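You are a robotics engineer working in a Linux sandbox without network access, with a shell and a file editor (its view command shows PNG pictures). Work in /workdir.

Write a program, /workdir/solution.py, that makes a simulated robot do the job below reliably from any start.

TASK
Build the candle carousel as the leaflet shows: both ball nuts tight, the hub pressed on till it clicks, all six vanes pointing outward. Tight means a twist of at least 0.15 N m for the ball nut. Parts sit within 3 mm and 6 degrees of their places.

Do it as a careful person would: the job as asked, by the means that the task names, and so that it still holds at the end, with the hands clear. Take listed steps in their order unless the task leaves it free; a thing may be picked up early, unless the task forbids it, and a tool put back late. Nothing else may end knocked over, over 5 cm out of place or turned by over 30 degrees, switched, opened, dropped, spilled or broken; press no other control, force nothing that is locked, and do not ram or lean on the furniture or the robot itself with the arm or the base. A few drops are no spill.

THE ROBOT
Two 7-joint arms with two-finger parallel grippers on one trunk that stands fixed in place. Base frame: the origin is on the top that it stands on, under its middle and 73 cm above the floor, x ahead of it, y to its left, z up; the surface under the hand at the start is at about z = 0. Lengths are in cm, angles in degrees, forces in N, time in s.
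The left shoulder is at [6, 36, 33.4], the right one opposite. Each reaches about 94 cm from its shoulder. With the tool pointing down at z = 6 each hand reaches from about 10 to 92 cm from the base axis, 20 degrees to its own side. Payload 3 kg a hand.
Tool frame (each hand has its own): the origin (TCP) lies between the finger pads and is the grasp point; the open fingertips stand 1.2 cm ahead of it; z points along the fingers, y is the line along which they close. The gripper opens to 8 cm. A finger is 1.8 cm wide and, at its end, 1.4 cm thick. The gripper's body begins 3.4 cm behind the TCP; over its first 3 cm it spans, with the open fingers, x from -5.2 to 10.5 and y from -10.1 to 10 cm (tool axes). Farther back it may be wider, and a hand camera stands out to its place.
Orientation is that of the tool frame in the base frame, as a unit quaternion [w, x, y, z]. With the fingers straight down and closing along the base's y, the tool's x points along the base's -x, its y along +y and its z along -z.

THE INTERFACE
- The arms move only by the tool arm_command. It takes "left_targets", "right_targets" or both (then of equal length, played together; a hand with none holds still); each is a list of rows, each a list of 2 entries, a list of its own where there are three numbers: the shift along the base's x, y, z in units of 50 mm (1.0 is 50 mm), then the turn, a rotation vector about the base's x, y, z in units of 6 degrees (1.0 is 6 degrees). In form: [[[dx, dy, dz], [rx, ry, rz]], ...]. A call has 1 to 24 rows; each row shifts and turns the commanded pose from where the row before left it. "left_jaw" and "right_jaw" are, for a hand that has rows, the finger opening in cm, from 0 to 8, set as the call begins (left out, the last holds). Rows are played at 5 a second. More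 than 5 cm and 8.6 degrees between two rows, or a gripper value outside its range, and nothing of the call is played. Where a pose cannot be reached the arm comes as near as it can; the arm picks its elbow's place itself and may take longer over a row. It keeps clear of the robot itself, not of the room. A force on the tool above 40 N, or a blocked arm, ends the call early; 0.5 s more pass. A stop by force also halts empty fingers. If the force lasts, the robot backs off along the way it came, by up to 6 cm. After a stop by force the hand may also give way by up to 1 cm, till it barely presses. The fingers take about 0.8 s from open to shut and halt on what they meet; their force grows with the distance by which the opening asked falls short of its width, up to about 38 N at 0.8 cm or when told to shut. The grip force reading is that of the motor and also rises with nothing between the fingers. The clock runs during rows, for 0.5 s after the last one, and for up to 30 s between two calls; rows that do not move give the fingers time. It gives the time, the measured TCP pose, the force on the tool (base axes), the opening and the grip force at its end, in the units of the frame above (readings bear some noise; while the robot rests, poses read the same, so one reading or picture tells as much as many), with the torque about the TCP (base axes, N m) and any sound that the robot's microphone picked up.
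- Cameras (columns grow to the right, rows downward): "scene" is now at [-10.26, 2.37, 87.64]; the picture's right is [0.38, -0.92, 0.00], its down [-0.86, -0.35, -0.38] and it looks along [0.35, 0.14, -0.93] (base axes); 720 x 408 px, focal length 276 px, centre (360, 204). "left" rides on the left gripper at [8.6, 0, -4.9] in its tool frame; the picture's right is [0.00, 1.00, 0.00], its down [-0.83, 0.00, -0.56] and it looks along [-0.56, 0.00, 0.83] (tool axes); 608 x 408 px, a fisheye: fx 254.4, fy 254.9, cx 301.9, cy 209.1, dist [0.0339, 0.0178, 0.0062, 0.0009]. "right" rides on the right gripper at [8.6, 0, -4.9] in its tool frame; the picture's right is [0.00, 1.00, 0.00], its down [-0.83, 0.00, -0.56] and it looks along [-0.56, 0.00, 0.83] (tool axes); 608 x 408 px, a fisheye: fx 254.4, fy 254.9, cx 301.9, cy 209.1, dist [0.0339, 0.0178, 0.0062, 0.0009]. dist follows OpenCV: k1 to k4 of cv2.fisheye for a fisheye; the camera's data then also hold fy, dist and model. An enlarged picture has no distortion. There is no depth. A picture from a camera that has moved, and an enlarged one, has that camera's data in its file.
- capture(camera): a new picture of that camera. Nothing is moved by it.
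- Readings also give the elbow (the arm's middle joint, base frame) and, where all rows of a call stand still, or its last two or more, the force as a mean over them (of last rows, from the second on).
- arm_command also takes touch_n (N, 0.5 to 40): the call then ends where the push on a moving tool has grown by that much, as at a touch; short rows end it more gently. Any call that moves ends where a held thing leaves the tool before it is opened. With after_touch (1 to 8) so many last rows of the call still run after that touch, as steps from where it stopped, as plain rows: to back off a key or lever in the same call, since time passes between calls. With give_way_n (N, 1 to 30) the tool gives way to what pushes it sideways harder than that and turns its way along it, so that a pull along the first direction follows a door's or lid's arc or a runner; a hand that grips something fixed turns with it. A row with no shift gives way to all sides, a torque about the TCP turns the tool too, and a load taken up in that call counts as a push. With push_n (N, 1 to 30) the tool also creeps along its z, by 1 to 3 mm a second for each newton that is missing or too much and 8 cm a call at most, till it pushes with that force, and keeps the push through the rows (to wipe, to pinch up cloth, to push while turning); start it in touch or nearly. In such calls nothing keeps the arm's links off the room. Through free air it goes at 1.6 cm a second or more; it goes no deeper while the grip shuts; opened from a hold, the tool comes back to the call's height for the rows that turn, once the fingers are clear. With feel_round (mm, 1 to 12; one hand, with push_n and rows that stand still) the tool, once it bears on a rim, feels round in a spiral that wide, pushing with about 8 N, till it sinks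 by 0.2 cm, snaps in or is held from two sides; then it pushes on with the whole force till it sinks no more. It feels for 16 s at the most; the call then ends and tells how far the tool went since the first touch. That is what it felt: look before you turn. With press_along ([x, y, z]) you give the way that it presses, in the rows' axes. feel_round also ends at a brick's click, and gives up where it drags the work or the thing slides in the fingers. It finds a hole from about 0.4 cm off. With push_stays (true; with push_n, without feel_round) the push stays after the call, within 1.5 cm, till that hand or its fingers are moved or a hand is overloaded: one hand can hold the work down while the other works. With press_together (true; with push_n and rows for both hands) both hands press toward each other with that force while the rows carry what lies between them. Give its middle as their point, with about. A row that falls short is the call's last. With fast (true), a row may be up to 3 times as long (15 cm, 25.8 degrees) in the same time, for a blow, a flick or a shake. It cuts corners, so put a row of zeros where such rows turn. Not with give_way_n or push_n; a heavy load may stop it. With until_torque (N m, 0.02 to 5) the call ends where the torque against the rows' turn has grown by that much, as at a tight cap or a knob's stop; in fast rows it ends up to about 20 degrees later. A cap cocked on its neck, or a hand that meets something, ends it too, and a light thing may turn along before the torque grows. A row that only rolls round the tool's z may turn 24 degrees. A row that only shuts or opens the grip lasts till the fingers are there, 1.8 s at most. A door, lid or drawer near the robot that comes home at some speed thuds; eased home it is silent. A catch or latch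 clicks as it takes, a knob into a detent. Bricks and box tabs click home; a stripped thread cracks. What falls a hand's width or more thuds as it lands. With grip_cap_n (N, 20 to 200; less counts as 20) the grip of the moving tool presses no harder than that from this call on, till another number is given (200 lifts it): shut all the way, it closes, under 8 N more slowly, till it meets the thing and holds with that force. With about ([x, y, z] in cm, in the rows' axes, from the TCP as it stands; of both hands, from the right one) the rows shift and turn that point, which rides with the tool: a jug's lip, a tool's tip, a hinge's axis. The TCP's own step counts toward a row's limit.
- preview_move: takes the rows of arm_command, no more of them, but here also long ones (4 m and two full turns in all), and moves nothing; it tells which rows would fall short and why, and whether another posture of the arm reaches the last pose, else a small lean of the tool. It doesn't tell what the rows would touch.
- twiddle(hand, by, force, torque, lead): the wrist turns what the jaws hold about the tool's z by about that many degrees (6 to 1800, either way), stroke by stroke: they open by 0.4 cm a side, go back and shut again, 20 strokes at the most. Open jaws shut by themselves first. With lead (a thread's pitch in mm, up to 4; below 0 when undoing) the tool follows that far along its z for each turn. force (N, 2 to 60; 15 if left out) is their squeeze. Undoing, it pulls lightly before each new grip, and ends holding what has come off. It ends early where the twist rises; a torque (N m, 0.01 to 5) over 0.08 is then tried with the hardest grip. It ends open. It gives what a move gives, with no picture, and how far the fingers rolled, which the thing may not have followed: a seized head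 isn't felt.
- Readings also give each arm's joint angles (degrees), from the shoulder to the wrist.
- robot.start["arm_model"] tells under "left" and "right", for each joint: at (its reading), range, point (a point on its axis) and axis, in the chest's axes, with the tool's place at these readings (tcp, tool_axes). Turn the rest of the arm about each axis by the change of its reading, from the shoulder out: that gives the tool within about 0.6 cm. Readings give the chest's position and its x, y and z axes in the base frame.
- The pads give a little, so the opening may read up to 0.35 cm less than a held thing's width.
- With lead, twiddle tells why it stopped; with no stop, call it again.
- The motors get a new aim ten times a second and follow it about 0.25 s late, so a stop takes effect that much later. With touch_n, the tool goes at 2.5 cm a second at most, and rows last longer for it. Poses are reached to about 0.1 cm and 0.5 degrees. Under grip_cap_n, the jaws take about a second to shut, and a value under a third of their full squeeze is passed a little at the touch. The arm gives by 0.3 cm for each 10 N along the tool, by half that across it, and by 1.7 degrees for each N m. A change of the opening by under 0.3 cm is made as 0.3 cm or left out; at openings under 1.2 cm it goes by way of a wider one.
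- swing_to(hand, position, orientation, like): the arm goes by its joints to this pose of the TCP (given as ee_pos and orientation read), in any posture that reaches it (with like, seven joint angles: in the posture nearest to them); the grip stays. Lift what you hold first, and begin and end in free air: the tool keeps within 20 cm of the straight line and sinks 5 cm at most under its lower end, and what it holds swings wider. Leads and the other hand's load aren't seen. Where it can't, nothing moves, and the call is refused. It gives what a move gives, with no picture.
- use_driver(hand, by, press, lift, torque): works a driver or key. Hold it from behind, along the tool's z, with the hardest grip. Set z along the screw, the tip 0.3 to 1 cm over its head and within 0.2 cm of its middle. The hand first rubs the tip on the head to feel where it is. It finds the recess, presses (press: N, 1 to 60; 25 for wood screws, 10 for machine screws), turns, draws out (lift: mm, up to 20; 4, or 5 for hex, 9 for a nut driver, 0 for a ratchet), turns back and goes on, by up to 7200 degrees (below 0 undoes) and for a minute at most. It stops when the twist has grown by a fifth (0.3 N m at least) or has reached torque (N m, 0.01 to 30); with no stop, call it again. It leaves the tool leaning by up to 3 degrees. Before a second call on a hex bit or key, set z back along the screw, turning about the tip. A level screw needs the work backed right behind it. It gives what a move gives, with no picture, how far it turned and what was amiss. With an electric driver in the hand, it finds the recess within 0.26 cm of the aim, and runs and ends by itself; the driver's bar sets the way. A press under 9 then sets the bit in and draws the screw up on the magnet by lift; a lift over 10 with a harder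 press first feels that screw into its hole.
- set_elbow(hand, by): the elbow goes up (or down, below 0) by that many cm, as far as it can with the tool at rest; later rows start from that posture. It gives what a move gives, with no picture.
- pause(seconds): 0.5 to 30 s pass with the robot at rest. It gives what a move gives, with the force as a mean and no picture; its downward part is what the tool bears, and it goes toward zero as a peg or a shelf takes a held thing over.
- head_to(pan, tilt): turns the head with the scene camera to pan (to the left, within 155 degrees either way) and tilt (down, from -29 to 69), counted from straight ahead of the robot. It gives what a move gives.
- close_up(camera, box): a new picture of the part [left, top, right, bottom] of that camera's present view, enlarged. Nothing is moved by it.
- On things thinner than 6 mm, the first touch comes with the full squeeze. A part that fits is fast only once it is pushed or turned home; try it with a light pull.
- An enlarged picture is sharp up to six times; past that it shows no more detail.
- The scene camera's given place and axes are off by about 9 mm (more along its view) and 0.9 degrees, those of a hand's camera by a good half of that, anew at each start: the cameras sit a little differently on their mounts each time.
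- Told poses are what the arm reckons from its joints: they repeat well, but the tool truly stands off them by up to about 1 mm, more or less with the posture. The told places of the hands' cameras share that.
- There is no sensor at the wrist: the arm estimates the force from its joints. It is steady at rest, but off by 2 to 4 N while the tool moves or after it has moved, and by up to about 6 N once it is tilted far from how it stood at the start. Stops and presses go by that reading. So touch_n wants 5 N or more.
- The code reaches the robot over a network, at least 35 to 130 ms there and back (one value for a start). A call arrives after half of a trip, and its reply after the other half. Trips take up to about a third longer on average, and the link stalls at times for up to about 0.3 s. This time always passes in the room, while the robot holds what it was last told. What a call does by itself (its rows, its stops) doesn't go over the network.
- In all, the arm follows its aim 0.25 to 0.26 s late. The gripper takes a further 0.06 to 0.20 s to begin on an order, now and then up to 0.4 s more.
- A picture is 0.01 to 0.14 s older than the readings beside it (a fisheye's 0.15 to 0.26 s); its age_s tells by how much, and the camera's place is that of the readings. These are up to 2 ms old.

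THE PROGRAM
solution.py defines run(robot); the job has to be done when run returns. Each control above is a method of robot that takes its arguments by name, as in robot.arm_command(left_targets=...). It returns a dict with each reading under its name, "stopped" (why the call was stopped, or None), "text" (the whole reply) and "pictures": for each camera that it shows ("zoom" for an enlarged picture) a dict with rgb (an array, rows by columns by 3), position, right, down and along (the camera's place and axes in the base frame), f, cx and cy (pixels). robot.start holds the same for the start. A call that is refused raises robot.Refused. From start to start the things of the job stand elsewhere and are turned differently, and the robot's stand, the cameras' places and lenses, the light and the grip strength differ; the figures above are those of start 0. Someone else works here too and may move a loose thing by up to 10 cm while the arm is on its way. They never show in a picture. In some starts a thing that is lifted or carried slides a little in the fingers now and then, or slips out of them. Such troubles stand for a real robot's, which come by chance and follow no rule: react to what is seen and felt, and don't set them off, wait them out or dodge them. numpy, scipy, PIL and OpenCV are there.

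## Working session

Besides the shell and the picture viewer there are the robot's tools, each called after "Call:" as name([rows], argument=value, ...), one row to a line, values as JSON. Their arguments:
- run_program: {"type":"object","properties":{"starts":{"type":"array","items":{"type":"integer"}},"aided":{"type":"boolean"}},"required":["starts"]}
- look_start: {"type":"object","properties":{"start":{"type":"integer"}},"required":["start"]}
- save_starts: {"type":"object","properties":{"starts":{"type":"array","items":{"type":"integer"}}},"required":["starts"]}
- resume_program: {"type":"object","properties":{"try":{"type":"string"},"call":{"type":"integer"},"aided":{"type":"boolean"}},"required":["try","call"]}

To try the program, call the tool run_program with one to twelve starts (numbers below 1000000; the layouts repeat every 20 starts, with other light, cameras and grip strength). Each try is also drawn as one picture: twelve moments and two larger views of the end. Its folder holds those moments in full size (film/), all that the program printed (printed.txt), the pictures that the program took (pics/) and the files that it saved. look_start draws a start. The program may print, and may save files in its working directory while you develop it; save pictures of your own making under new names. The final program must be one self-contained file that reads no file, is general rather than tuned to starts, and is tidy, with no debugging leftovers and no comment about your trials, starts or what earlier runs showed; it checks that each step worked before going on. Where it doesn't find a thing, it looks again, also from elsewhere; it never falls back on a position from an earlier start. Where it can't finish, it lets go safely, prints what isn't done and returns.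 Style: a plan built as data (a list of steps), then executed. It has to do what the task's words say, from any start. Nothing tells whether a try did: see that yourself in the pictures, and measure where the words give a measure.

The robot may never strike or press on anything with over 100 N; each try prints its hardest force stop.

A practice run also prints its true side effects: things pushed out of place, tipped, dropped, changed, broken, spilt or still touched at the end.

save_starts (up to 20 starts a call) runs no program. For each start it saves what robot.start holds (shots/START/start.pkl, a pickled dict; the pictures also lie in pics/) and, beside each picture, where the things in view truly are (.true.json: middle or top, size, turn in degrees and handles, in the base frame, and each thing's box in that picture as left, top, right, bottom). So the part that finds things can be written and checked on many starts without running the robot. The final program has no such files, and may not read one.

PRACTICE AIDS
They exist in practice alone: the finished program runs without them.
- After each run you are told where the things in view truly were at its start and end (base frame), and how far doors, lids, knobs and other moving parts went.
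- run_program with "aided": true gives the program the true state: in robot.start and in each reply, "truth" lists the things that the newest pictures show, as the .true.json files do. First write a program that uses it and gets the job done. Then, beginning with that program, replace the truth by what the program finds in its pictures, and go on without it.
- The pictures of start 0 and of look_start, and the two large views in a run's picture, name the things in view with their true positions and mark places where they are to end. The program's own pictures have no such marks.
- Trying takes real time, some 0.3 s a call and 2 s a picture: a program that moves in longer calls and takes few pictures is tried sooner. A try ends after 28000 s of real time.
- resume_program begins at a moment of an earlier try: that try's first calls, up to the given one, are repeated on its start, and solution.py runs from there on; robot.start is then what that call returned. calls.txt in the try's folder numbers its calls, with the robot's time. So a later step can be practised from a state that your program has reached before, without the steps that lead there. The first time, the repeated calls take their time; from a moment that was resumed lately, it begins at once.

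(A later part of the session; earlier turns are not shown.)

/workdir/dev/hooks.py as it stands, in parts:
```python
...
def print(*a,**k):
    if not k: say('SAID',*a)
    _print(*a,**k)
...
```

```bash
cd /workdir && sed -n 1,300p src/65_build.py
```

```text
# ---------------------------------------------------------------------------- doing a step

PITCH, FREE_TURNS, LEAST_TURNS, MOST_TURNS = 0.1, 4.0, 5.75, 8.0
SHORT_STROKE, TIGHT = 36.0, 0.22
TURNING_GRASP = Grasp((0, 0, 1.0), 2.4)
SPINDLE_GRASP = Grasp((0, 0, 15.1), 0.6, play=2.4)


def close_on(cell, arm, thing, goal, rise):
    """From above, brings the open fingers round a thing, measuring it on the way; goal() gives the tool's pose."""
    first = arm.look()
    cell.locate(thing, [first], 1.0)
    if not arm.can_reach(raised(goal(), rise), goal()):
        raise Failed(f"the arm does not get down to the {thing.kind.name}")
    arm.move(raised(goal(), rise))
    if arm.move(raised(goal(), 0.2), 0.5, rest=2, touch_n=8):
        raise Failed(f"the hand met something on its way to the {thing.kind.name}")
    cell.locate(thing, [arm.look(thing.cloud()), first], 0.3)
    arm.move_exactly(goal(), 0.09)


class Job:
    """One part on its way from the table to its seat."""

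    def __init__(self, planner, step, way, reserved=()):
        self.planner, self.cell, self.step, self.way, self.reserved = planner, planner.cell, step, way, reserved
        self.arm, self.thing, self.carrier, self.name = way.arm, way.thing, way.carrier, step.kind.name
        self.arrived = self.threaded = self.entered = False
        self.helper, self.turns = None, 0.0

    def seat(self, height=0.0):
        """The part's pose at that height over its seat."""
        frame = self.carrier.frame @ self.way.seat
        return shifted(frame, frame[:3, 2] * height)

    def mouth(self, height=0.0):
        return self.seat(self.step.entry + height)

    def on_spindle(self, height=0.0):
        return pose(place(self.cell.all(TURNTABLE)[0].frame, Z * (SPINDLE_TOP + height)), self.seat()[:3, :3])

    def tool_for(self, frame):
        return frame @ inverse(self.arm.grip)

    def held_frame(self):
        return self.arm.tool @ self.arm.grip

    def proceed(self):
        """Goes on from wherever the part is."""
        arm, way = self.arm, self.way
        if not arm.held and self.arrived:
            self.retake()
        elif not arm.held:
            self.pick()
        if not self.arrived:
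            arm.travel(way.put.joints, way.put.above)
            self.arrived = True
        if self.step.over_spindle and not self.threaded:
            self.thread()
        if not self.entered:
            self.enter(self.carrier, self.mouth)
            self.entered = True
        getattr(self, self.step.finish)()
        self.let_go(way.grasp.width + RELEASE_PLAY)
        self.check_seat()

    # seeing

    def check_grip(self, view):
        """Measures how the held part sits in the fingers; it may have slid down or swung between the pads."""
        arm, kind, across = self.arm, self.step.kind, unit(self.arm.tool[:3, 1] * (X + Y))
        pivot = pose(place(arm.tool, Z * 0.4), np.column_stack([np.cross(across, Z), across, Z]))
        tight = Freedom(pivot, np.array([0.1, 0.1, 0.02, 0.3, 0.3, kind.repeat > 0]), np.array([0.1, 0.1, 0, 0, 0, 0]))
        loose = Freedom(pivot, np.array([0.3, 0.1, 0.5, 0.5, 10, kind.repeat > 0]), np.array([0.4, 0, 1.0, 0, 24, 0]))
        firm = fit([view], kind.shape, self.held_frame(), tight)

        def merit(one):
            doubt = 0.06 + min(angle_between(firm.frame[:3, 2], one.frame[:3, 2]) / 150, 0.2)
            return one.match > 0.3, one.match - doubt * (one is not firm)

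        swung = [loose.apply(np.r_[0, 0, 0, 0, angle, 0], self.held_frame())
                 for angle in (range(-75, 76, 25) if firm.match < 0.5 else [0])]
        sighting = max([firm] + [fit([view], kind.shape, start, loose) for start in swung], key=merit)
        if sighting.match < 0.3:
            raise Failed(f"the {self.name} does not sit in the fingers as it should")
        self.thing.frame, arm.grip = sighting.frame, inverse(arm.tool) @ sighting.frame
        view.load = [Thing(kind, sighting.frame)]
        if angle_between(arm.grip[:3, 2], self.way.hold[2, :3]) > 7 and not self.threaded:
            raise Askew(f"the {self.name} sits askew in the fingers")

    def look_at_held(self, *more):
        view = self.arm.look(np.vstack([place(self.held_frame(), self.step.kind.shape.cloud), *more]))
        self.check_grip(view)
        return view

    def peek(self, point):
        """Moves aside, no farther than needed, so that the camera sees a point past the held part."""
        arm = self.arm
        tools = [shifted(arm.tool, heading(yaw) * far) for far in (0, 1.5, 2.5, 3.5) for yaw in np.arange(0, 360, 45.0)]
        gaps = self.cell.space(arm).hand_gaps(np.array(tools), arm.gap, arm.load())
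        ring, fingers = point + around(0.7, 1) * 0.7 + Z * 0.05, Shape(hand_shape(arm.gap)[0], grain=9, spacing=9)
        shown = []
        for tool, gap in zip(tools, gaps):
            rays = ring + np.linspace(0.01, 1, 60)[:, None, None] * (place(tool, arm.mount[:3, 3]) - ring)
            screens = [(self.step.kind.shape, tool @ arm.grip), (fingers, tool)]
            screens += [(other.kind.shape, other.frame) for other in self.cell.near(self.thing) if other.carrier]
            hidden = np.any([shape.holds(place(inverse(frame), rays)) for shape, frame in screens], (0, 1))
            cramped = gap < min(gaps[0], 1.2) - 0.1
            shown.append(1 - hidden.mean() - 0.08 * norm(tool[:3, 3] - arm.tool[:3, 3]) - cramped)
        best = tools[int(np.argmax(shown))]
        if best is not tools[0] and arm.can_reach(best):
            arm.move(best, 1.0, rest=2)
        return arm.look()

    def height_over_seat(self):
        """Looks for the part, which the hand has left, on its way into its seat. None if it isn't there."""
        thing, reach, spin = self.thing, self.step.entry / 2 + 0.3, self.thing.kind.repeat > 0
        view = self.arm.look(place(self.mouth(), thing.kind.shape.cloud) if reach < 2 else None)
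        there = Freedom(self.seat(), np.array([0.2, 0.2, 0.15, 0.5, 0.5, spin]), np.array([0.3, 0.3, 0, 0, 0, spin]))
        above = Freedom(self.seat(reach), np.array([0.2, 0.2, reach, 2, 2, spin]), np.array([0.2, 0.2, reach, 0, 0, 0]))
        sighting = plainest(fit([view], thing.kind.shape, freedom.pivot, freedom, self.cell.near(thing))
                            for freedom in (there, above))
        if sighting.match < 0.35:
            return None
        thing.frame = sighting.frame
        return thing.position[2] - self.seat()[2, 3]

    def check_seat(self):
        height = self.height_over_seat()
        if height is None or height > 0.5:
            raise Failed(f"the {self.name} has not stayed in its seat")
        self.note_seated()

    def note_seated(self):
        self.thing.frame = self.seat()
        if self.carrier.kind in KIT:
            self.thing.carrier, self.thing.seat = self.carrier, self.way.seat
        else:
            self.cell.forget(self.carrier)

    # handling

    def grip(self):
        arm, grasp = self.arm, self.way.grasp
        arm.set_jaw(0)
        if abs(arm.gap - grasp.width + 0.07) > 0.22:
            raise Failed(f"the fingers missed the {self.name}")
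        arm.held, arm.held_gap, arm.grip = self.thing, arm.gap, inverse(arm.tool) @ self.thing.frame
        arm.grip = shifted(arm.grip, -Y * place(arm.grip, grasp.point + 0.25 * Z)[1])

    def pick(self):
        arm, thing, way = self.arm, self.thing, self.way
        self.cell.other(arm).park()
        arm.set_jaw(way.grasp.opening)
        arm.travel(way.pick.joints, way.pick.above)
        close_on(self.cell, arm, thing, lambda: thing.footing() @ way.hold, way.rise)
        self.grip()
        if arm.move(raised(arm.tool, way.rise), 1.0, rest=1):
            raise Failed(f"the {self.name} did not come up")
        if self.step.put_back and lean_of(thing.frame) < 5:
            self.cell.things.append(Thing(self.step.put_back.carrier, thing.footing()))
        self.look_at_held()

    def retake(self):
        """Takes hold again of a part that has stuck on its way into its seat."""
        arm, way = self.arm, self.way
        goal = pose(self.thing.position, self.seat()[:3, :3]) @ way.hold
        arm.move(raised(goal, way.rise), 1.5)
        if arm.move(goal, 0.5, rest=2, touch_n=8):
            raise Failed(f"the hand met something on its way to the {self.name}")
        self.grip()

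    def lay_down(self):
        arm, (spot, station) = self.arm, self.planner.spare_place(self.way, self.reserved)
        arm.travel(station.joints, station.above)
        arm.move(raised(station.tool, -0.1), 0.3, touch_n=7)
        self.let_go(self.way.grasp.opening)
        self.thing.frame = spot

    def let_go(self, opening):
        self.arm.held = None
        self.arm.set_jaw(opening)
        self.arm.move(raised(self.arm.tool, self.way.rise), 1.5, rest=2)

    def line_up(self, target, mouth):
        """Brings the held part to just over a mouth, measuring both it and the thing that has the mouth.
        A part that is already threaded on the spindle can't be moved aside for the first look."""
        first = self.arm.look() if self.threaded else self.peek(mouth()[:3, 3])
        self.check_grip(first)
        if not self.threaded:
            self.cell.locate_built(target, first)
        for height, step in ((1.5, 1.0), (0.5, 0.5)):
            if self.arm.move(self.tool_for(mouth(height)), step, rest=2 * (height < 1), touch_n=10):
                raise Failed(f"the {self.name} met something over its seat")
        second = self.look_at_held(mouth()[:3, 3] + CORNERS * (3, 3, 0))
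        if not self.threaded:
            self.cell.locate(target, [second, first], 0.3)
        self.arm.move_exactly(self.tool_for(mouth(0.25)))

    def lower(self, frame, step, force):
        """Lowers the held part toward a pose till it bears; tells how far it is still above it."""
        self.arm.move(self.tool_for(frame), step, touch_n=force)
        self.thing.frame = self.held_frame()
        return self.thing.position[2] - frame[2, 3]

    def feel_round(self, target, mouth, reach):
        """Feels for the way down past a rim that the part bears on; tells whether it has sunk."""
        before = self.arm.tool[2, 3]
        self.arm.play([STILL] * 3, push_n=8, feel_round=reach, press_along=[0, 0, -1])
        self.thing.frame = self.held_frame()
        if self.arm.tool[2, 3] > before - 0.45:
            return False
        self.cell.relocate(target, shifted(target.frame, (self.thing.position - mouth()[:3, 3]) * (X + Y)))
        return True

    def enter(self, target, mouth, reaches=(3, 3, 5)):
        """Starts the held part into a mouth: by sight, and where that fails by feeling round that many mm."""
        for reach in reaches:
            self.line_up(target, mouth)
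            if self.lower(mouth(-0.55), 0.1, 7) < 0.25:
                return
            if reach and self.feel_round(target, mouth, reach) and self.thing.position[2] < mouth(-0.3)[2, 3]:
                return
            self.arm.move(raised(self.arm.tool, 2.0), 1.0, rest=1)
        raise Failed(f"the {self.name} did not go in")

    def thread(self):
        """Slips the part over the spindle, which is too loose to be felt for. The hand sinks just the same
        if the part swings in the fingers instead, so look."""
        self.enter(self.cell.all(TURNTABLE)[0], self.on_spindle, (0, 0, 0))
        self.lower(self.on_spindle(-1.1), 0.2, 7)
        self.look_at_held()
        if self.thing.position[2] > self.on_spindle(-0.5)[2, 3]:
            raise Failed(f"the {self.name} did not go over the spindle")
        self.threaded = True
        self.lower(self.mouth(1.5), 0.3, 10)

    def rest(self):
        """Lowers the part into its seat. It may catch on the way, as where a rod's thread ends."""
        for attempt in range(4):
            if self.thing.position[2] > self.seat(1.5)[2, 3]:
                self.lower(self.seat(0.6), 0.25, 10)
            short = self.lower(self.seat(-0.12), 0.1, 10)
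            if short < 0.35:
                return
            if not self.feel_round(self.carrier, self.mouth, 2) and self.threaded:
                self.waggle(0.8 * (attempt + 1))
        raise Failed(f"the {self.name} stopped {short:.1f} cm short of its seat")

    def waggle(self, angle):
        """Turns the part a little either way about its upright axis while pressing it down."""
        rows = [row(swing=Z * way * angle / 4) for way in [1] * 4 + [-1] * 8 + [1] * 4]
        about = self.held_frame()[:3, 3] - self.arm.tool[:3, 3]
        self.arm.play(rows, push_n=5, press_along=[0, 0, -1], about=about.tolist())

    def press(self):
        """Pushes the hub down the spindle, harder each time, till it clicks."""
        self.lower(self.seat(), 0.1, 6)
        for depth in (0.5, 0.75, 0.95):
            self.lower(self.seat(-depth), 0.1, 34)
            if self.cell.heard("snap", "click"):
                return
        raise Failed(f"the {self.name} did not click")

    # screwing

    def brace(self):
        """The other hand forks the carousel's far side, so that it can't turn along with a nut. Gives its grasp."""
        helper, foot = self.cell.other(self.arm), self.cell.all(FOOT)[0]
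        grasp, station = self.planner.brace(self.step, self.way)
        hold = inverse(foot.frame) @ station.tool
        helper.set_jaw(grasp.opening)
        helper.travel(station.joints, station.above)
        self.helper = helper
        close_on(self.cell, helper, foot, lambda: foot.frame @ hold, BRACE_RISE)
        helper.set_jaw(grasp.width + 0.6)
        return grasp

    def release_brace(self):
        if self.helper:
            helper, self.helper = self.helper, None
            helper.set_jaw(helper.gap + 1.6)
            helper.move(raised(helper.tool, BRACE_RISE), 1.5, rest=2)

    def regrip(self, at):
        """Takes a fresh grip on the nut with the tool at that point; winds back first if the wrist is at its end."""
        arm = self.arm
        if arm.gap < self.way.grasp.width + 0.35:
            arm.set_jaw(self.way.grasp.width + RELEASE_PLAY)
        unwind = arm.roll_range()[1] < 70
        if unwind and arm.roll(arm.roll_range()[0]):
            raise Failed("the hand met something")
        if unwind or norm((arm.tool[:3, 3] - at)[:2]) > 0.15:
            arm.creep(pose(at, arm.tool[:3, :3]))
        arm.set_jaw(0)
        if abs(arm.gap - self.way.grasp.width) > 0.35:
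            raise Failed(f"the fingers lost the {self.name}")
```

```bash
cd /workdir && sed -n 301,600p src/65_build.py; cat src/70_plan.py src/80_run.py
```

```text
    def screw(self):
        """Runs the nut down in long strokes, the carousel free to centre itself under the hand. Then, with the
        carousel held fast, turns on in short ones till the twist keeps rising at once from each fresh grip."""
        arm, hold = self.arm, TURNING_GRASP.tool(0)
        self.lower(self.seat(), 0.1, 5)
        arm.held = None
        arm.set_jaw(self.way.grasp.opening)
        nut = upright(np.r_[self.seat()[:2, 3], self.thing.position[2]], yaw_of(arm.tool @ inverse(hold)))
        arm.move_exactly(nut @ hold)
        grasp = self.brace()
        start, stalls = arm.tool[:3, 3] + Z * self.turns * PITCH, 0
        lowest = max(self.seat()[2, 3], NUT_LEVEL) + hold[2, 3]
        while stalls < 3:
            if self.turns > MOST_TURNS:
                self.turns = FREE_TURNS
                raise Failed(f"the {self.name} does not get tight")
            self.regrip(np.r_[start[:2], max(start[2] - self.turns * PITCH + 0.05, lowest)])
            yaw = yaw_of(arm.tool)
            stroke = min(arm.roll_range()[1], max(LEAST_TURNS - self.turns, 0) * 360 + SHORT_STROKE)
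            if self.turns < FREE_TURNS:
                stopped = arm.move(raised(arm.tool, -PITCH)) or arm.roll(stroke)
            else:
                if self.helper.gap > grasp.width + 0.3:
                    self.helper.set_jaw(0)
                if abs(self.helper.gap - grasp.width) > 0.3:
                    raise Failed("the other hand missed the carousel")
                stopped = arm.roll(stroke, 12 if self.turns < LEAST_TURNS else 6, until_torque=TIGHT)
            stalls = stalls + 1 if stopped and self.turns > LEAST_TURNS else max(stalls - 1, 0)
            self.turns += ((yaw - yaw_of(arm.tool) + 20) % 360 - 20) / 360
        self.regrip(np.r_[start[:2], arm.tool[2, 3]])
        arm.roll(SHORT_STROKE, 5)
        arm.set_jaw(self.way.grasp.width + RELEASE_PLAY)
        self.release_brace()
        self.cell.locate(self.carrier, [self.cell.other(arm).look()], 1.0)

    # after a failed attempt

    def recover(self, failure):
        """Backs off and finds out where things are now. Gives the job to go on with, or None to begin afresh."""
        arm, way, cell = self.arm, self.way, self.cell
        cell.call("pause", seconds=1.0)
        if arm.held:
            return self.carry_on(failure)
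        arm.set_jaw(max(arm.gap, way.grasp.opening))
        self.release_brace()
        if self.arrived:
            arm.rise_to(max(arm.tool[2, 3], (self.mouth(way.rise) @ way.hold)[2, 3]))
            with contextlib.suppress(Failed):
                cell.locate_built(self.carrier, arm.look())
            height = self.height_over_seat()
            if height is not None and height < 0.35 and self.step.finish == "rest":
                return self.note_seated()
            if height is not None and (height < self.step.entry - 0.3 or self.threaded):
                self.entered = height < self.step.entry - 0.3
                return self
        if not isinstance(failure, Dropped):
            self.planner.shunned.append((arm, way.pick.joints, 2))
        cell.forget(self.thing)
        cell.recount(arm, self.thing.position)
        return None

    def carry_on(self, failure):
        """With the part still in the fingers: another way to a seat, or else back to the table for a fresh grasp."""
        arm, way = self.arm, self.way
        arm.rise_to(max(arm.tool[2, 3] + 2, way.put.above[2, 3] * self.arrived))
        self.arrived = self.threaded = self.entered = False
        if not isinstance(failure, Askew):
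            self.planner.shunned.append((arm, way.put.joints, 2))
            self.cell.recount(arm, self.carrier.position)
        by_corners = abs(arm.grip[1, 2]) > 0.08
        for step in () if by_corners else (self.step, self.step.put_back):
            if onward := step and self.planner.choose_anew(step, way):
                return Job(self.planner, step, onward)
        return self.lay_down()

    def give_up(self):
        """Lets go: of a part that has been started into its seat where it is, of any other on the table."""
        self.release_brace()
        if self.arm.held and (self.entered or self.threaded):
            self.let_go(self.way.grasp.opening)
        elif self.arm.held:
            self.arm.rise_to(self.arm.tool[2, 3] + 3)
            self.lay_down()


# ---------------------------------------------------------------------------- detours

MOST_SWIVEL = 27


class Removal(Job):
    """One part on its way to a free spot on the table, off the room that is reserved for another job."""

    def proceed(self):
        if not self.arm.held:
            self.pick()
        self.lay_down()

    def carry_on(self, failure):
        self.arm.rise_to(self.arm.tool[2, 3] + 2)
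        return self.lay_down()


@dataclass(eq=False)
class Swivel:
    """Turns a thing about a point of its own, by a handle on it, so that a step can be done a certain way."""
    planner: Planner
    thing: Thing
    pivot: np.ndarray
    handle: Thing
    grasps: list
    angle: float = 0.0
    way: Way = None

    def turned(self, frame, angle):
        axis = pose(place(frame, self.pivot))
        return axis @ upright((0, 0, 0), angle) @ inverse(axis) @ frame

    def best_for(self, step, angles):
        """This swivel through the angle that leaves the best way to do a step, or that step's job if the angle is 0."""
        cell, frame, options = self.planner.cell, self.thing.frame, []
        for angle in angles:
            cell.relocate(self.thing, self.turned(frame, angle))
            if way := self.planner.choose(step):
                trouble = 0.2 + abs(angle) / 200 + 2 * cell.is_crowded(self.thing)
                options.append((way.cost + bool(angle) * trouble, angle, way))
        cell.relocate(self.thing, frame)
        if not options:
            return None
        _, self.angle, self.way = min(options, key=lambda option: option[0])
        return self if self.angle else Job(self.planner, step, self.way)

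    def proceed(self):
        cell, thing = self.planner.cell, self.thing
        arm, grasp, station = self.planner.handhold(self.handle, self.grasps, self.angle)
        spot = place(inverse(thing.frame), station.tool[:3, 3])
        cell.other(arm).park()
        arm.set_jaw(grasp.opening)
        arm.travel(station.joints, station.above)
        cell.locate_built(thing, arm.look())
        close_on(cell, arm, thing, lambda: pose(place(thing.frame, spot), station.tool[:3, :3]), BRACE_RISE)
        arm.set_jaw(0)
        arm.circle(place(thing.frame, self.pivot), self.angle)
        arm.set_jaw(grasp.opening)
        arm.move(raised(arm.tool, BRACE_RISE), 1.5, rest=2)
        cell.relocate(thing, self.turned(thing.frame, self.angle))
        if thing.carrier:
            thing.seat = thing.seat @ upright((0, 0, 0), self.angle)
        cell.locate_built(thing, arm.look())

    def recover(self, failure):
        self.planner.cell.seek_anew(self.way.thing.kind)

    def give_up(self):
        """Nothing is held."""


def spin_turntable(planner, step):
    """Turns the turntable by its spindle till a hand can get at its free hole."""
    turntable = planner.cell.all(TURNTABLE)[0]
    return Swivel(planner, turntable, np.zeros(3), turntable, [SPINDLE_GRASP]).best_for(step, range(-150, 181, 30))


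def swivel_carousel(planner, step):
    """Turns the carousel a little way, by the beam and about the nut that is on, to make room for the second nut."""
    cell = planner.cell
    foot, nuts = cell.all(FOOT)[0], cell.built(NUT)
    so_far = wrap(yaw_of(foot.frame) - cell.first_yaw)
    angles = [0] + [angle for angle in (-21, -14, -7, 7, 14, 21) if nuts and abs(so_far + angle) < MOST_SWIVEL - 3]
    swivel = Swivel(planner, foot, nuts[0].seat[:3, 3] if nuts else np.zeros(3), cell.all(BEAM)[0], SET_BEAM.grasps)
    return swivel.best_for(step, angles) or swivel.best_for(step, [-MOST_SWIVEL - so_far] * len(nuts))


def shunt_vane(planner, step):
    """Moves a vane that is awkward to get at into an emptied slot of its rack."""
    way = planner.choose(step.put_back)
    return way and Job(planner, step.put_back, way)


def make_room(planner, steps):
    """Works out how the next step would be done on a clear table, and moves what stands nearest to that way."""
    cell, things, kind = planner.cell, planner.cell.things, steps[0].kind
    movable = {thing: step for step in steps if step.kind in FREE_STANDING for thing in cell.loose(step.kind)}
    cell.forget(*[thing for thing in movable if thing.kind is not kind])
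    shunned, planner.shunned = planner.shunned, []
    job = propose(planner, steps[0])
    cell.things, planner.shunned = things, shunned
    if job:
        room = [place(tool, HAND_CLOUD) for at in (job.way.pick, job.way.put) for tool in (at.tool, at.above)]
        nearness = {thing: cKDTree(np.vstack(room)).query(thing.cloud())[0].min() for thing in movable}
        culprits = sorted((t for t in movable if t is not job.way.thing and nearness[t] < 4), key=nearness.get)
    else:
        room, culprits = [], []
    for thing in culprits + [thing for thing in movable if thing.kind is kind]:
        grasps = movable[thing].grasps
        slanted = [replace(grasps[0], tilt=tilt, cost=-tilt / 10) for tilt in (-15, -30, -45)]
        if way := planner.lift(thing, grasps) or planner.lift(thing, slanted):
            return Removal(planner, movable[thing], way, [*room, thing.cloud()])
    raise Failed(f"no hand can take a {kind.name} to its place")


# ---------------------------------------------------------------------------- working through a plan

ROUNDS = 14


def undone(cell, plan):
    return [step for k, step in enumerate(plan) if len(cell.built(step.kind)) <= plan[:k].count(step)]


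def propose(planner, step):
    """A job that does the step or leads up to it, or None."""
    way = planner.choose(step)
    if way and way.put.cost <= step.bearable:
        return Job(planner, step, way)
    return step.detour(planner, step) if step.detour else None


def begin(planner, steps):
    if not planner.cell.loose(steps[0].kind):
        raise Failed(f"no {steps[0].kind.name} is to be seen")
    return propose(planner, steps[0]) or make_room(planner, steps)


def work_through(planner, plan):
    """Does the steps in their order. After a failure it takes stock and tries again, for so many rounds a step."""
    cell, job, failure, rounds, left = planner.cell, None, None, 0, None
    while steps := undone(cell, plan):
        if len(steps) != left:
            planner.shunned, rounds, left = [], 0, len(steps)
        rounds += 1 if job or not failure else 3
        if rounds > ROUNDS:
            raise failure or Failed(f"the {steps[0].kind.name} did not get to its place")
        try:
            if failure:
                print(f"{failure}; trying again")
                job = job.recover(failure) if job else cell.seek_anew(steps[0].kind)
            else:
                planner.job = job = job or begin(planner, steps)
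                job = job.proceed()
            failure = None
        except Failed as new:
            failure = new


# ---------------------------------------------------------------------------- the plan

def seats_at(places, yaw=0.0):
    return [upright(at, yaw) for at in places]


def braces(width, cost):
    """Grasps from outside on either end of the beam, and on what stands out of it there: a rod or a nut."""
    grasps = []
    for (side, yaw), tilt in itertools.product(((1, 180), (-1, 0)), (25, 35, 45, 55)):
        grasps += [Grasp((side * 8.2, 0, -0.3), 2.74, tilt, (yaw,), abs(tilt - 35) / 30, 1.7),
                   Grasp((side * ROD_OFFSET, 0, 1.2), width, tilt, tuple(range(yaw - 60, yaw + 61, 15)), cost, 1.7)]
    return grasps


CUP_DEPTH, PIN_DEPTH = 0.8, 1.45
SPINDLE_LEVEL = FOOT_TOP - PIN_DEPTH + SPINDLE_TOP
BEAM_LEVEL = FOOT_TOP + PILLAR.top
NUT_LEVEL = BEAM_LEVEL + BEAM.top
HUB_BORE = 1.25
RODS = (-ROD_OFFSET, ROD_OFFSET)

SET_TEALIGHT = Step(
    "set a tealight in its recess", TEALIGHT, FOOT, seats_at((x, y, FOOT_TOP - CUP_DEPTH) for x, y in CUPS), CUP_DEPTH,
    [Grasp((0, 0, 1.05), 3.8, tilt, cost=abs(tilt) / 20) for tilt in (0, -15, 15, -30, -45)])
SET_TURNTABLE = Step(
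    "stand the turntable's pin in the foot", TURNTABLE, FOOT, seats_at([(0, 0, FOOT_TOP - PIN_DEPTH)], 90), PIN_DEPTH,
    [Grasp((0, 0, 15.1), 0.6, play=2.4)])
SHUNT_TREE = Step(
    "stand a tree in its holder", TREE, HOLDER_HOLE, [np.eye(4)], TREE_PEG, [])
SET_TREE = Step(
    "stand a tree in the turntable", TREE, TURNTABLE,
    seats_at((x, 0, DISC_TOP - TREE_PEG) for x in (-TREE_OFFSET, TREE_OFFSET)), TREE_PEG,
    [Grasp((0, 0, z), 2.5, tilt, cost=cost) for z, tilt, cost in ((1.25, -55, 0), (1.3, -57.5, 0.1), (1.4, -60, 0.2))],
    detour=spin_turntable, bearable=2.0, put_back=SHUNT_TREE)
SET_PILLAR = Step(
    "slide a pillar over a rod", PILLAR, FOOT, seats_at((x, 0, FOOT_TOP) for x in RODS), ROD_TOP - FOOT_TOP,
    [Grasp((0, 0, 9.2), 2.58, tilt, cost=abs(tilt) / 15) for tilt in (0, -15, 15, -30)])
SET_BEAM = Step(
    "lay the beam over the spindle and the rods", BEAM, FOOT, seats_at([(0, 0, BEAM_LEVEL)]), ROD_TOP - BEAM_LEVEL,
    [Grasp((side * x, 0, 0.25), 2.8, tilt, (yaw + 90 - 90 * side,), cost + abs(tilt) / 15)
     for x, yaw, cost in ((4.2, 0, 0), (3.4, 0, 0.2), (5.0, 0, 0.2), (6.6, 180, 0.5), (8.0, 180, 0.8))
     for side in (1, -1) for tilt in (0, -20)],
    over_spindle=True)
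SCREW_NUT = Step(
    "screw a ball nut tight", NUT, FOOT, seats_at((x, 0, NUT_LEVEL) for x in RODS), ROD_TOP - NUT_LEVEL,
    [Grasp((0, 0, 0.45), 2.4)], "screw",
    braces=[braces(0.55, 0.5), braces(2.4, 2.5)], corner=21, detour=swivel_carousel, bearable=0.7)
PRESS_HUB = Step(
    "press the hub on the spindle", HUB, TURNTABLE, seats_at([(0, 0, SPINDLE_TOP - HUB_BORE)]), HUB_BORE,
    [Grasp((0, 0, 0.3), 5.7, tilt, cost=abs(tilt) / 10) for tilt in (0, -15, 15)], "press")
SHUNT_VANE = Step(
    "move a vane to a handier slot of its rack", VANE, RACK_SLOT, [np.eye(4)], VANE_TAB,
    [Grasp((1.0, 0, VANE_TAB + 0.25), 0.78, tilt, (180,), abs(tilt + 48) / 20, 1.2) for tilt in (-48, -54, -42)])
SET_VANE = Step(
    "plug a vane into the hub", VANE, HUB,
    [upright(heading(yaw) * SLOT_OFFSET + Z * (HUB_TOP - VANE_TAB), yaw) for yaw in np.arange(0, 360, 60.0)], VANE_TAB,
    [Grasp((1.2, 0, VANE_TAB + 0.25), 0.78, tilt, (yaw,), abs(tilt) / 20 + yaw / 90, 1.2)
     for yaw, tilts in ((0, (0, -15, 15, -25, -36)), (180, (0, 15, -15, 22))) for tilt in tilts],
    corner=21, detour=shunt_vane, put_back=SHUNT_VANE)

PLAN = ([SET_TEALIGHT] * 4 + [SET_TURNTABLE] + [SET_TREE] * 2 + [SET_PILLAR] * 2 + [SET_BEAM] + [SCREW_NUT] * 2
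        + [PRESS_HUB] + [SET_VANE] * 6)


def put_away(planner):
    """Leaves nothing in the fingers and takes both hands out of the way."""
    job = planner.job
    moves = [job.give_up] if job else []
    moves += [move for arm in planner.cell.arms for move in (arm.withdraw, arm.park)]
    for move in moves:
        try:
            move()
        except (Failed, planner.cell.robot.Refused) as failure:
            print(failure)


def run(robot):
    cell = Cell(robot)
    planner = Planner(cell)
    try:
        cell.take_stock()
        work_through(planner, PLAN)
    except (Failed, robot.Refused) as failure:
        print(f"stopped: {failure}")
    put_away(planner)
    left = undone(cell, PLAN)
    for step in dict.fromkeys(left):
        print(f"not done: {step.text} ({left.count(step)} to go)")
    if not left:
        print("the carousel is built")
```

```bash
cd /workdir && ls runs/055_start139 runs/055_start139/film; cat dev/hooks.py; cat dev/dry2.py | head -120; cat /tmp/q9.py
```

```text
runs/055_start139:
calls.txt
film
film.png
fits.pkl
log.txt
pics
printed.txt
shots.pkl
solution.py
state_0.pkl
state_1.pkl
state_10.pkl
state_11.pkl
state_12.pkl
state_13.pkl
state_14.pkl
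state_15.pkl
state_16.pkl
state_17.pkl
state_18.pkl
state_19.pkl
state_2.pkl
state_3.pkl
state_4.pkl
state_5.pkl
state_6.pkl
state_7.pkl
state_8.pkl
state_9.pkl

runs/055_start139/film:
00_0s.png
01_41s.png
02_107s.png
03_153s.png
04_215s.png
05_332s.png
06_467s.png
07_717s.png
08_838s.png
09_979s.png
10_1206s.png
11_1367s.png

# ======== development hooks
import pickle, time, traceback, base64, zlib
np.set_printoptions(precision=2,suppress=True,linewidth=170)
LAST=[None]
WATCH=('nut','hub')
LOGF=open('log.txt','w'); NCALL=[0]; NVIEW=[0]; T0=time.time()
def say(*a): print(*[round(float(x),2) if isinstance(x,(float,np.floating)) else x for x in a],file=LOGF,flush=True)
def dump(d):
    with open('shots.pkl','ab') as f: pickle.dump(d,f)
def keep(view,tag,**kw):
    d=dict(view.__dict__); d['cache']={}; d['load']=[]; d['rgb']=cv2.imencode('.png',view.rgb)[1]
    dump(dict(tag=tag,view=d,**kw))
STD=('left_','right_','t:','chest','head pan','left joints','right joints')
def extra(r): return [l[:170] for l in r['text'].split('\n') if l and not l.startswith(STD)]
def st(a,tag=''):
    r=a.cell.reading; h=a.side
    say(tag,'t',r['t'],a.tool[:3,3],'F',a.force,'T',r[h+'_wrist_torque'],'gap',a.gap,r[h+'_grip_force'],extra(r))
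class Proxy:
    def __init__(s,r): s.r=r; s.start=r.start; s.Refused=r.Refused
    def __getattr__(s,name):
        f=getattr(s.r,name)
        def g(**k):
            try: r=f(**k)
            except s.Refused as e: say('  REFUSED',name,str(e)[:200],np.round(k.get('like',[])),LAST[0] and LAST[0].get(k.get('hand','left')+'_joint angles')); raise
            NCALL[0]+=1
            if 'left_joint angles' in r: LAST[0]=r
            h=k.get('hand') or ('left' if 'left_targets' in k else 'right' if 'right_targets' in k else None)
            if r.get('truth'):
                with open('truth.pkl','ab') as tf: pickle.dump((NCALL[0],r['truth']),tf)
            if name=='preview_move':
                if 'fall short' in r['text']: say('  #%d preview'%NCALL[0],r['text'][:300])
            elif h:
                o={a:b for a,b in k.items() if a not in('hand','left_targets','right_targets','position','orientation','like')}
                say('  #%d'%NCALL[0],name[:5],h[0],len(k.get(h+'_targets',[])),o or '','t',r['t'],np.array(r[h+'_ee_pos']),'F',np.array(r[h+'_wrist_force']).round(1),'g',r[h+'_finger_gap'],(r['stopped'] or '')[8:80],[l for l in extra(r) if l.startswith('heard') or 'short' in l] or '',('T %.2f'%r[h+'_wrist_torque'][2]) if 'until_torque' in k or len(k.get(h+'_targets',[]))==12 else '')
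            return r
        return g
_look=Arm.look
def look(s,points=None):
    v=_look(s,points); v.id=NVIEW[0]; NVIEW[0]+=1; keep(v,'v',side=s.side,tool=s.tool,gap=s.gap,call=NCALL[0]); return v
Arm.look=look
_fit=fit; QUIET=[True]; FITS=[]
def fit(views,shape,frame,freedom,others=()):
    s=_fit(views,shape,frame,freedom,others)
    if not QUIET[0]:
        name=[k.name for k in (*KIT,LEAFLET,RACK_SLOT,HOLDER_HOLE) if k.shape is shape]; name=name[0] if name else '?'
        say('  fit',name,[v.id for v in views],'m',s.match,s.frame[:3,3],'d',s.frame[:3,3]-frame[:3,3],turn_vector(s.frame[:3,:3]@frame[:3,:3].T).round(1),'lean',lean_of(s.frame))
        with open('fits.pkl','ab') as f: pickle.dump(dict(name=name,ids=[v.id for v in views],start=frame,frame=s.frame,match=s.match,freedom=dict(freedom.__dict__),others=[(o.kind.name,o.frame) for o in [*others,*views[0].load]],parts=[([k.name for k in KIT if k.shape is sh][0],fr) for sh,fr in getattr(shape,'parts',[])]),f)
    return s
_find=Survey.find
def find(s,*a,**k):
    q=QUIET[0]; QUIET[0]=True; r=_find(s,*a,**k); QUIET[0]=q
    say('  found',[(t.kind.name,*t.position.round(1).tolist(),round(yaw_of(t.frame)),round(lean_of(t.frame))) for t in r]); return r
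Survey.find=find
_choose=Planner.choose
def choose(s,*a,**k):
    t=time.process_time(); w=_choose(s,*a,**k)
    if not w: say('WAY none',time.process_time()-t); return w
    ty=lambda T: round(np.degrees(np.arctan2(-T[0,1],T[1,1])))
    say('WAY',w.thing.kind.name,w.thing.position,w.arm.side,'tilt',w.grasp.tilt,'yaws',ty(w.pick.tool),ty(w.put.tool),'cost',w.cost,w.pick.cost,w.put.cost,w.pick.joints.round(),w.put.joints.round(),'cpu',time.process_time()-t); return w
Planner.choose=choose
_screw=Job.screw
def screw(s):
    try: return _screw(s)
    finally: say('TURNS',s.arm.side,s.turns)
Job.screw=screw
_recover=Job.recover; NREC=[0]
def recover(s,f):
    say('TROUBLE',f); NREC[0]+=1; save_state(s.cell,'r%d'%NREC[0]); return _recover(s,f)
Job.recover=recover
def save_state(cell,tag):
    s={k:v for k,v in cell.robot.start.items() if k!='pictures'}
    s['pictures']={a.side:{**a.lens,'rgb':a.lens['rgb'].shape} for a in cell.arms}
    d=dict(start=s,ncall=NCALL[0],reading={k:v for k,v in cell.reading.items() if k not in('pictures','arm_model')},
        things=[(t.kind.name,t.frame,cell.things.index(t.carrier) if t.carrier else None) for t in cell.things],seats=[t.seat for t in cell.things],stands=cell.stands,
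        arms=[(a.mounting,cell.things.index(a.held) if a.held in cell.things else None,a.grip) for a in cell.arms])
    pickle.dump(d,open(f'state_{tag}.pkl','wb')); say('STATE',tag,'call',NCALL[0],'real',round(time.time()-T0))
def restore(robot,d):
    s=d['start']
    for p in s['pictures'].values():
        if isinstance(p['rgb'],tuple): p['rgb']=np.zeros(p['rgb'],np.uint8)
    robot.start=s; cell=Cell(robot); cell.reading=d['reading']; NCALL[0]=d['ncall']
    K={k.name:k for k in (*KIT,LEAFLET,RACK_SLOT,HOLDER_HOLE)}
    cell.things=[Thing(K[n],f) for n,f,c in d['things']]
    for t,(n,f,c) in zip(cell.things,d['things']): t.carrier=None if c is None else cell.things[c]
    cell.stands=d['stands']; cell.floor=0.0; cell.first_yaw=yaw_of(cell.things[0].frame)
    for k,t in enumerate(cell.things):
        if 'seats' in d: t.seat=d['seats'][k]
        elif t.carrier:
            rel=inverse(t.carrier.frame)@t.frame; st=[s for s in PLAN if s.kind is t.kind][0]
            s0=min(st.seats,key=lambda s:norm(s[:3,3]-rel[:3,3])); t.seat=s0 if t.kind is VANE else upright(s0[:3,3],yaw_of(rel))
    for a,(m,h,g) in zip(cell.arms,d['arms']): a.mounting=m; a.held=None if h is None else cell.things[h]; a.grip=g; a.held_gap=a.gap
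    return cell
_undone=undone; DONE=[None]
def undone(cell,plan):
    r=_undone(cell,plan); k=len(plan)-len(r)
    if k!=DONE[0] and cell.things: DONE[0]=k; save_state(cell,k)
    return r
_stock=Cell.take_stock
def take_stock(cell):
    if 'STATE' not in globals(): _stock(cell)
    QUIET[0]=False
Cell.take_stock=take_stock
_print=print
def print(*a,**k):
    if not k: say('SAID',*a)
    _print(*a,**k)
_run=run; _Cell=Cell
def run(robot):
    global Cell,PLAN
    robot=Proxy(robot)
    if 'STATE' in globals():
        cell=restore(robot,pickle.loads(zlib.decompress(base64.b64decode(STATE)))); Cell=lambda r: cell
        if 'tweak' in globals(): tweak(cell)
    PLAN=PLAN[:UPTO]
    try: _run(robot)
    except Exception: say(traceback.format_exc()); raise
    say('END cpu',time.process_time())
UPTO=19
exec(open('/workdir/dev/dry.py').read())
RUNS={int(d.split('start')[1])%20:d.split('/')[-1] for d in sorted(glob.glob('/workdir/runs/05[12]*'))}
def ready(p,arm,joints):
    c=p.cell; o=c.other(arm); setarm(c,o,parked(o)); setarm(c,arm,joints)
def fake(p,job,out):
    c=p.cell
    if isinstance(job,Swivel):
        a,g,s=p.handhold(job.handle,job.grasps,job.angle); ready(p,a,s.joints); t=job.thing
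        c.relocate(t,job.turned(t.frame,job.angle))
        if t.carrier: t.seat=t.seat@upright((0,0,0),job.angle)
        out.append('[%s%d]'%(t.kind.name[:2],job.angle)); return
    w=job.way; step=job.step
    if isinstance(job,Removal):
        ready(p,w.arm,w.pick.joints); w.arm.held=w.thing; w.arm.grip=inverse(w.hold); c.reading[w.arm.side+'_finger_gap']=w.grasp.width
        try: spot,st=p.spare_place(w,job.reserved)
        finally: w.arm.held=None
        out.append('[MOVE %s %s->%s]'%(w.thing.kind.name[:3],w.thing.position[:2].round(),spot[:2,3])); w.thing.frame=spot; setarm(c,w.arm,st.joints); return
    if step.put_back: c.things.append(Thing(step.put_back.carrier,w.thing.frame))
    elif step.carrier not in KIT: pass
    ready(p,w.arm,w.put.joints); b=''
    if step.braces:
        setarm(c,w.arm,w.arm.chain.solve(w.put.tool[None],w.put.joints)[0][0])
        try: g,s=p.brace(step,w); b='/%s'%{2.74:'b',0.55:'r',2.4:'NUT'}[g.width]
        except Failed: b='/NOBRACE'
        setarm(c,w.arm,w.put.joints)
    job.note_seated()
    out.append('%s%s%.0f%s'%(step.kind.name[:2] if step.carrier in KIT else '[shunt]',w.arm.side[0].upper(),w.cost,b))
def dry2(c,plan=PLAN):
    p=Planner(c); out=[]; left=None
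    while steps:=undone(c,plan):
        if len(steps)!=left: p.shunned,n,left=[],0,len(steps)
        n+=1
        try:
            if n>7: raise Failed('loops')
            fake(p,begin(p,steps),out)
        except Failed as f:
            out.append('FAIL(%s)'%f); prebuild(c,steps[:1])
    return ' '.join(out)
def random_cell(seed):
    R=np.random.default_rng(seed); pool={}
    for n in range(20):
        d=pickle.load(open(f'/workdir/runs/{RUNS[n]}/state_0.pkl','rb')); dy=[f for k,f,_ in d['things'] if k=='turntable'][0][1,3]+3
        for k,f,_ in d['things']: pool.setdefault(k,[]).append(shifted(f,-Y*dy))
    c=getcell(RUNS[R.integers(20)],0); dy=c.all(TURNTABLE)[0].position[1]+3
    todo=[t for k in (FOOT,BEAM,HUB,PILLAR,NUT,TEALIGHT) for t in c.all(k)]; c.forget(*todo)
    def free(t,gap):
        P=np.vstack([c.stands,PEDESTAL+(6,36,0),PEDESTAL+(6,-36,0),column((0,0),6,3)]+[o.cloud() for o in c.things])
        return cKDTree(P[P[:,2]<12][:,:2]).query(t.cloud()[:,:2])[0].min()>gap and norm(t.position[:2]-(6,-36))>(15 if t.kind is TEALIGHT else 17)
    for t in todo:
        old=t.frame
        for k in range(300):
            f=pool[t.kind.name][R.integers(len(pool[t.kind.name]))]
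            j=1 if t.kind is FOOT else 2.5
            t.frame=upright(np.r_[f[:2,3]+R.uniform(-j,j,2)+(0,dy),0],yaw_of(f)+R.uniform(-4,4))
            if free(t,0.3 if t.kind in(FOOT,BEAM) else 1.5) and (t.kind is not PILLAR or norm(t.position-todo[0].position)>14): break
        else: t.frame=old
        c.things.append(t)
    if seed%2:
        t=todo[R.integers(1,len(todo))]; c.forget(t); old=t.frame
        for k in range(100):
            t.frame=shifted(old,heading(R.uniform(0,360))*R.uniform(4,10))
            if free(t,1.0) and t.position[0]>9 and t.position[1]>-38: break
        else: t.frame=old
        c.things.append(t)
    c.first_yaw=yaw_of(todo[0].frame); c.things.sort(key=lambda t:t.kind is not FOOT)
    return c
if __name__=='__main__':
    for a in sys.argv[1:]:
        t=time.process_time(); c=random_cell(int(a[1:])) if a[0]=='r' else getcell(RUNS[int(a)],0)
        print(a,dry2(c),'cpu %d'%(time.process_time()-t),flush=True)
import sys
seed=int(sys.argv[1]); sys.argv[1:]=[]
exec(open('/workdir/dev/dry2.py').read())
c=random_cell(seed); prebuild(c,PLAN[:10])
for a in c.arms: setarm(c,a,parked(a))
f=c.all(FOOT)[0]; print('foot',f.position,yaw_of(f.frame),[(t.kind.name[:3],*t.position[:2].round(1).tolist()) for t in c.things if not t.carrier and t.kind.name not in('vane','foot')])
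t=time.process_time(); print(dry2(c,PLAN[:12]),time.process_time()-t)
print('foot',f.position,yaw_of(f.frame),[(t.kind.name[:3],*t.position[:2].round(1).tolist()) for t in c.all(NUT)])
```

```bash
cd /workdir && python3 - <<'E'
from PIL import Image
import glob
ims=[]
for d in sorted(glob.glob('runs/055_start*')):
    f=sorted(glob.glob(d+'/film/*'))
    print(d,len(f),[x.split('/')[-1] for x in f[-3:]], Image.open(d+'/film.png').size)
E
```

```text
runs/055_start120 12 ['09_1094s.png', '10_1277s.png', '11_1505s.png'] (1280, 1000)
runs/055_start122 12 ['09_1085s.png', '10_1267s.png', '11_1539s.png'] (1280, 1000)
runs/055_start124 12 ['09_1028s.png', '10_1265s.png', '11_1425s.png'] (1280, 1000)
runs/055_start125 12 ['09_1024s.png', '10_1264s.png', '11_1442s.png'] (1280, 1000)
runs/055_start127 12 ['09_1103s.png', '10_1369s.png', '11_1564s.png'] (1280, 1000)
runs/055_start131 12 ['09_1298s.png', '10_1518s.png', '11_1711s.png'] (1280, 1000)
runs/055_start132 12 ['09_1026s.png', '10_1201s.png', '11_1443s.png'] (1280, 1000)
runs/055_start133 12 ['09_1062s.png', '10_1243s.png', '11_1451s.png'] (1280, 1000)
runs/055_start134 12 ['09_1078s.png', '10_1334s.png', '11_1509s.png'] (1280, 1000)
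runs/055_start136 12 ['09_984s.png', '10_1217s.png', '11_1379s.png'] (1280, 1000)
runs/055_start138 12 ['09_1091s.png', '10_1277s.png', '11_1511s.png'] (1280, 1000)
runs/055_start139 12 ['09_979s.png', '10_1206s.png', '11_1367s.png'] (1280, 1000)
```

```bash
cd /workdir && python3 - <<'E'
from PIL import Image
import glob
ds=sorted(glob.glob('runs/055_start*'))
for part in (0,1):
    M=Image.new('RGB',(1920,800))
    for k,d in enumerate(ds[part*6:part*6+6]):
        im=Image.open(d+'/film.png').crop((0,600,1280,1000))
        M.paste(im.crop((0,0,640,400)) if False else im.crop((640,0,1280,400)),((k%3)*640,(k//3)*400))
    M.save('/tmp/end055_%d.png'%part)
E
(for s in 64 76; do python3 dev/dry2.py r$s; done > /tmp/dA.txt 2>&1 &) ; (for s in 94 54; do python3 dev/dry2.py r$s; done > /tmp/dB.txt 2>&1 &); grep -n "until_torque\|TURNS" runs/055_start139/log.txt | cut -c1-220 | tail -50
```

```text
557:  #497 arm_c r 24 {'until_torque': 0.22} t 724.7 [35.56 -2.83 15.74] F [-2.9 -0.9 -0.2] g 2.44 in row 18 (right hand): the torque grew by the amount asked; the command  T 0.10
560:  #500 arm_c r 9 {'until_torque': 0.22} t 730.1 [35.56 -2.84 15.71] F [ 0.  -1.5 -0.8] g 2.44   T 0.17
565:  #505 arm_c r 22 {'until_torque': 0.22} t 745.6 [35.56 -2.76 15.68] F [-1.7  0.  -0.5] g 2.41   T 0.06
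570:  #510 arm_c r 7 {'until_torque': 0.22} t 754.1 [35.57 -2.76 15.72] F [ 0.   0.2 -0.1] g 2.41 in row 3 (right hand): the torque grew by the amount asked; the commande  T 0.00
573:  #513 arm_c r 7 {'until_torque': 0.22} t 757.7 [35.56 -2.76 15.72] F [-0.4  0.5 -0.3] g 2.41 in row 3 (right hand): the torque grew by the amount asked; the commande  T -0.05
576:  #516 arm_c r 7 {'until_torque': 0.22} t 762.2 [35.56 -2.76 15.71] F [-1.4  0.2 -0.3] g 2.41 in row 4 (right hand): the torque grew by the amount asked; the commande  T 0.05
585:TURNS right 5.97
678:  #611 arm_c l 24 {'until_torque': 0.22} t 903.5 [38.08 12.73 15.84] F [-1.1 -1.8 -0.8] g 2.41   T -0.04
679:  #612 arm_c l 1 {'until_torque': 0.22} t 904.3 [38.09 12.73 15.84] F [-1.2 -1.5 -0.8] g 2.41   T -0.02
684:  #617 arm_c l 24 {'until_torque': 0.22} t 918.1 [38.08 12.75 15.7 ] F [ 0.2 -0.4 -0.3] g 2.48   T 0.02
685:  #618 arm_c l 1 {'until_torque': 0.22} t 919.6 [38.08 12.74 15.74] F [ 0.5 -0.9 -2.1] g 2.48   T 0.02
690:  #623 arm_c l 5 {'until_torque': 0.22} t 928.2 [38.12 12.72 15.68] F [-1.5 -0.2  1.9] g 2.41   T 0.00
693:  #626 arm_c l 7 {'until_torque': 0.22} t 932.5 [38.09 12.72 15.67] F [ 0.2 -4.4 -0.3] g 2.41   T -0.07
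696:  #629 arm_c l 7 {'until_torque': 0.22} t 937.7 [38.08 12.71 15.65] F [-0.8  0.1  1.3] g 2.41   T -0.03
699:  #632 arm_c l 7 {'until_torque': 0.22} t 941.4 [38.08 12.7  15.72] F [-0.9 -1.1  0.9] g 2.41 in row 3 (left hand): the torque grew by the amount asked; the commanded  T -0.04
702:  #635 arm_c l 7 {'until_torque': 0.22} t 946.3 [38.09 12.71 15.71] F [-1.3 -0.3 -0.2] g 2.41   T -0.06
705:  #638 arm_c l 7 {'until_torque': 0.22} t 949.6 [38.11 12.71 15.71] F [-1.7 -1.7  0.9] g 2.37 in row 3 (left hand): the torque grew by the amount asked; the commanded  T -0.17
708:  #641 arm_c l 7 {'until_torque': 0.22} t 953.0 [38.1  12.69 15.71] F [-0.4  0.   0.8] g 2.37 in row 2 (left hand): the torque grew by the amount asked; the commanded  T -0.10
711:  #644 arm_c l 7 {'until_torque': 0.22} t 956.2 [38.11 12.69 15.7 ] F [-0.6 -0.2  0.4] g 2.37 in row 3 (left hand): the torque grew by the amount asked; the commanded  T -0.20
720:TURNS left 6.22
```

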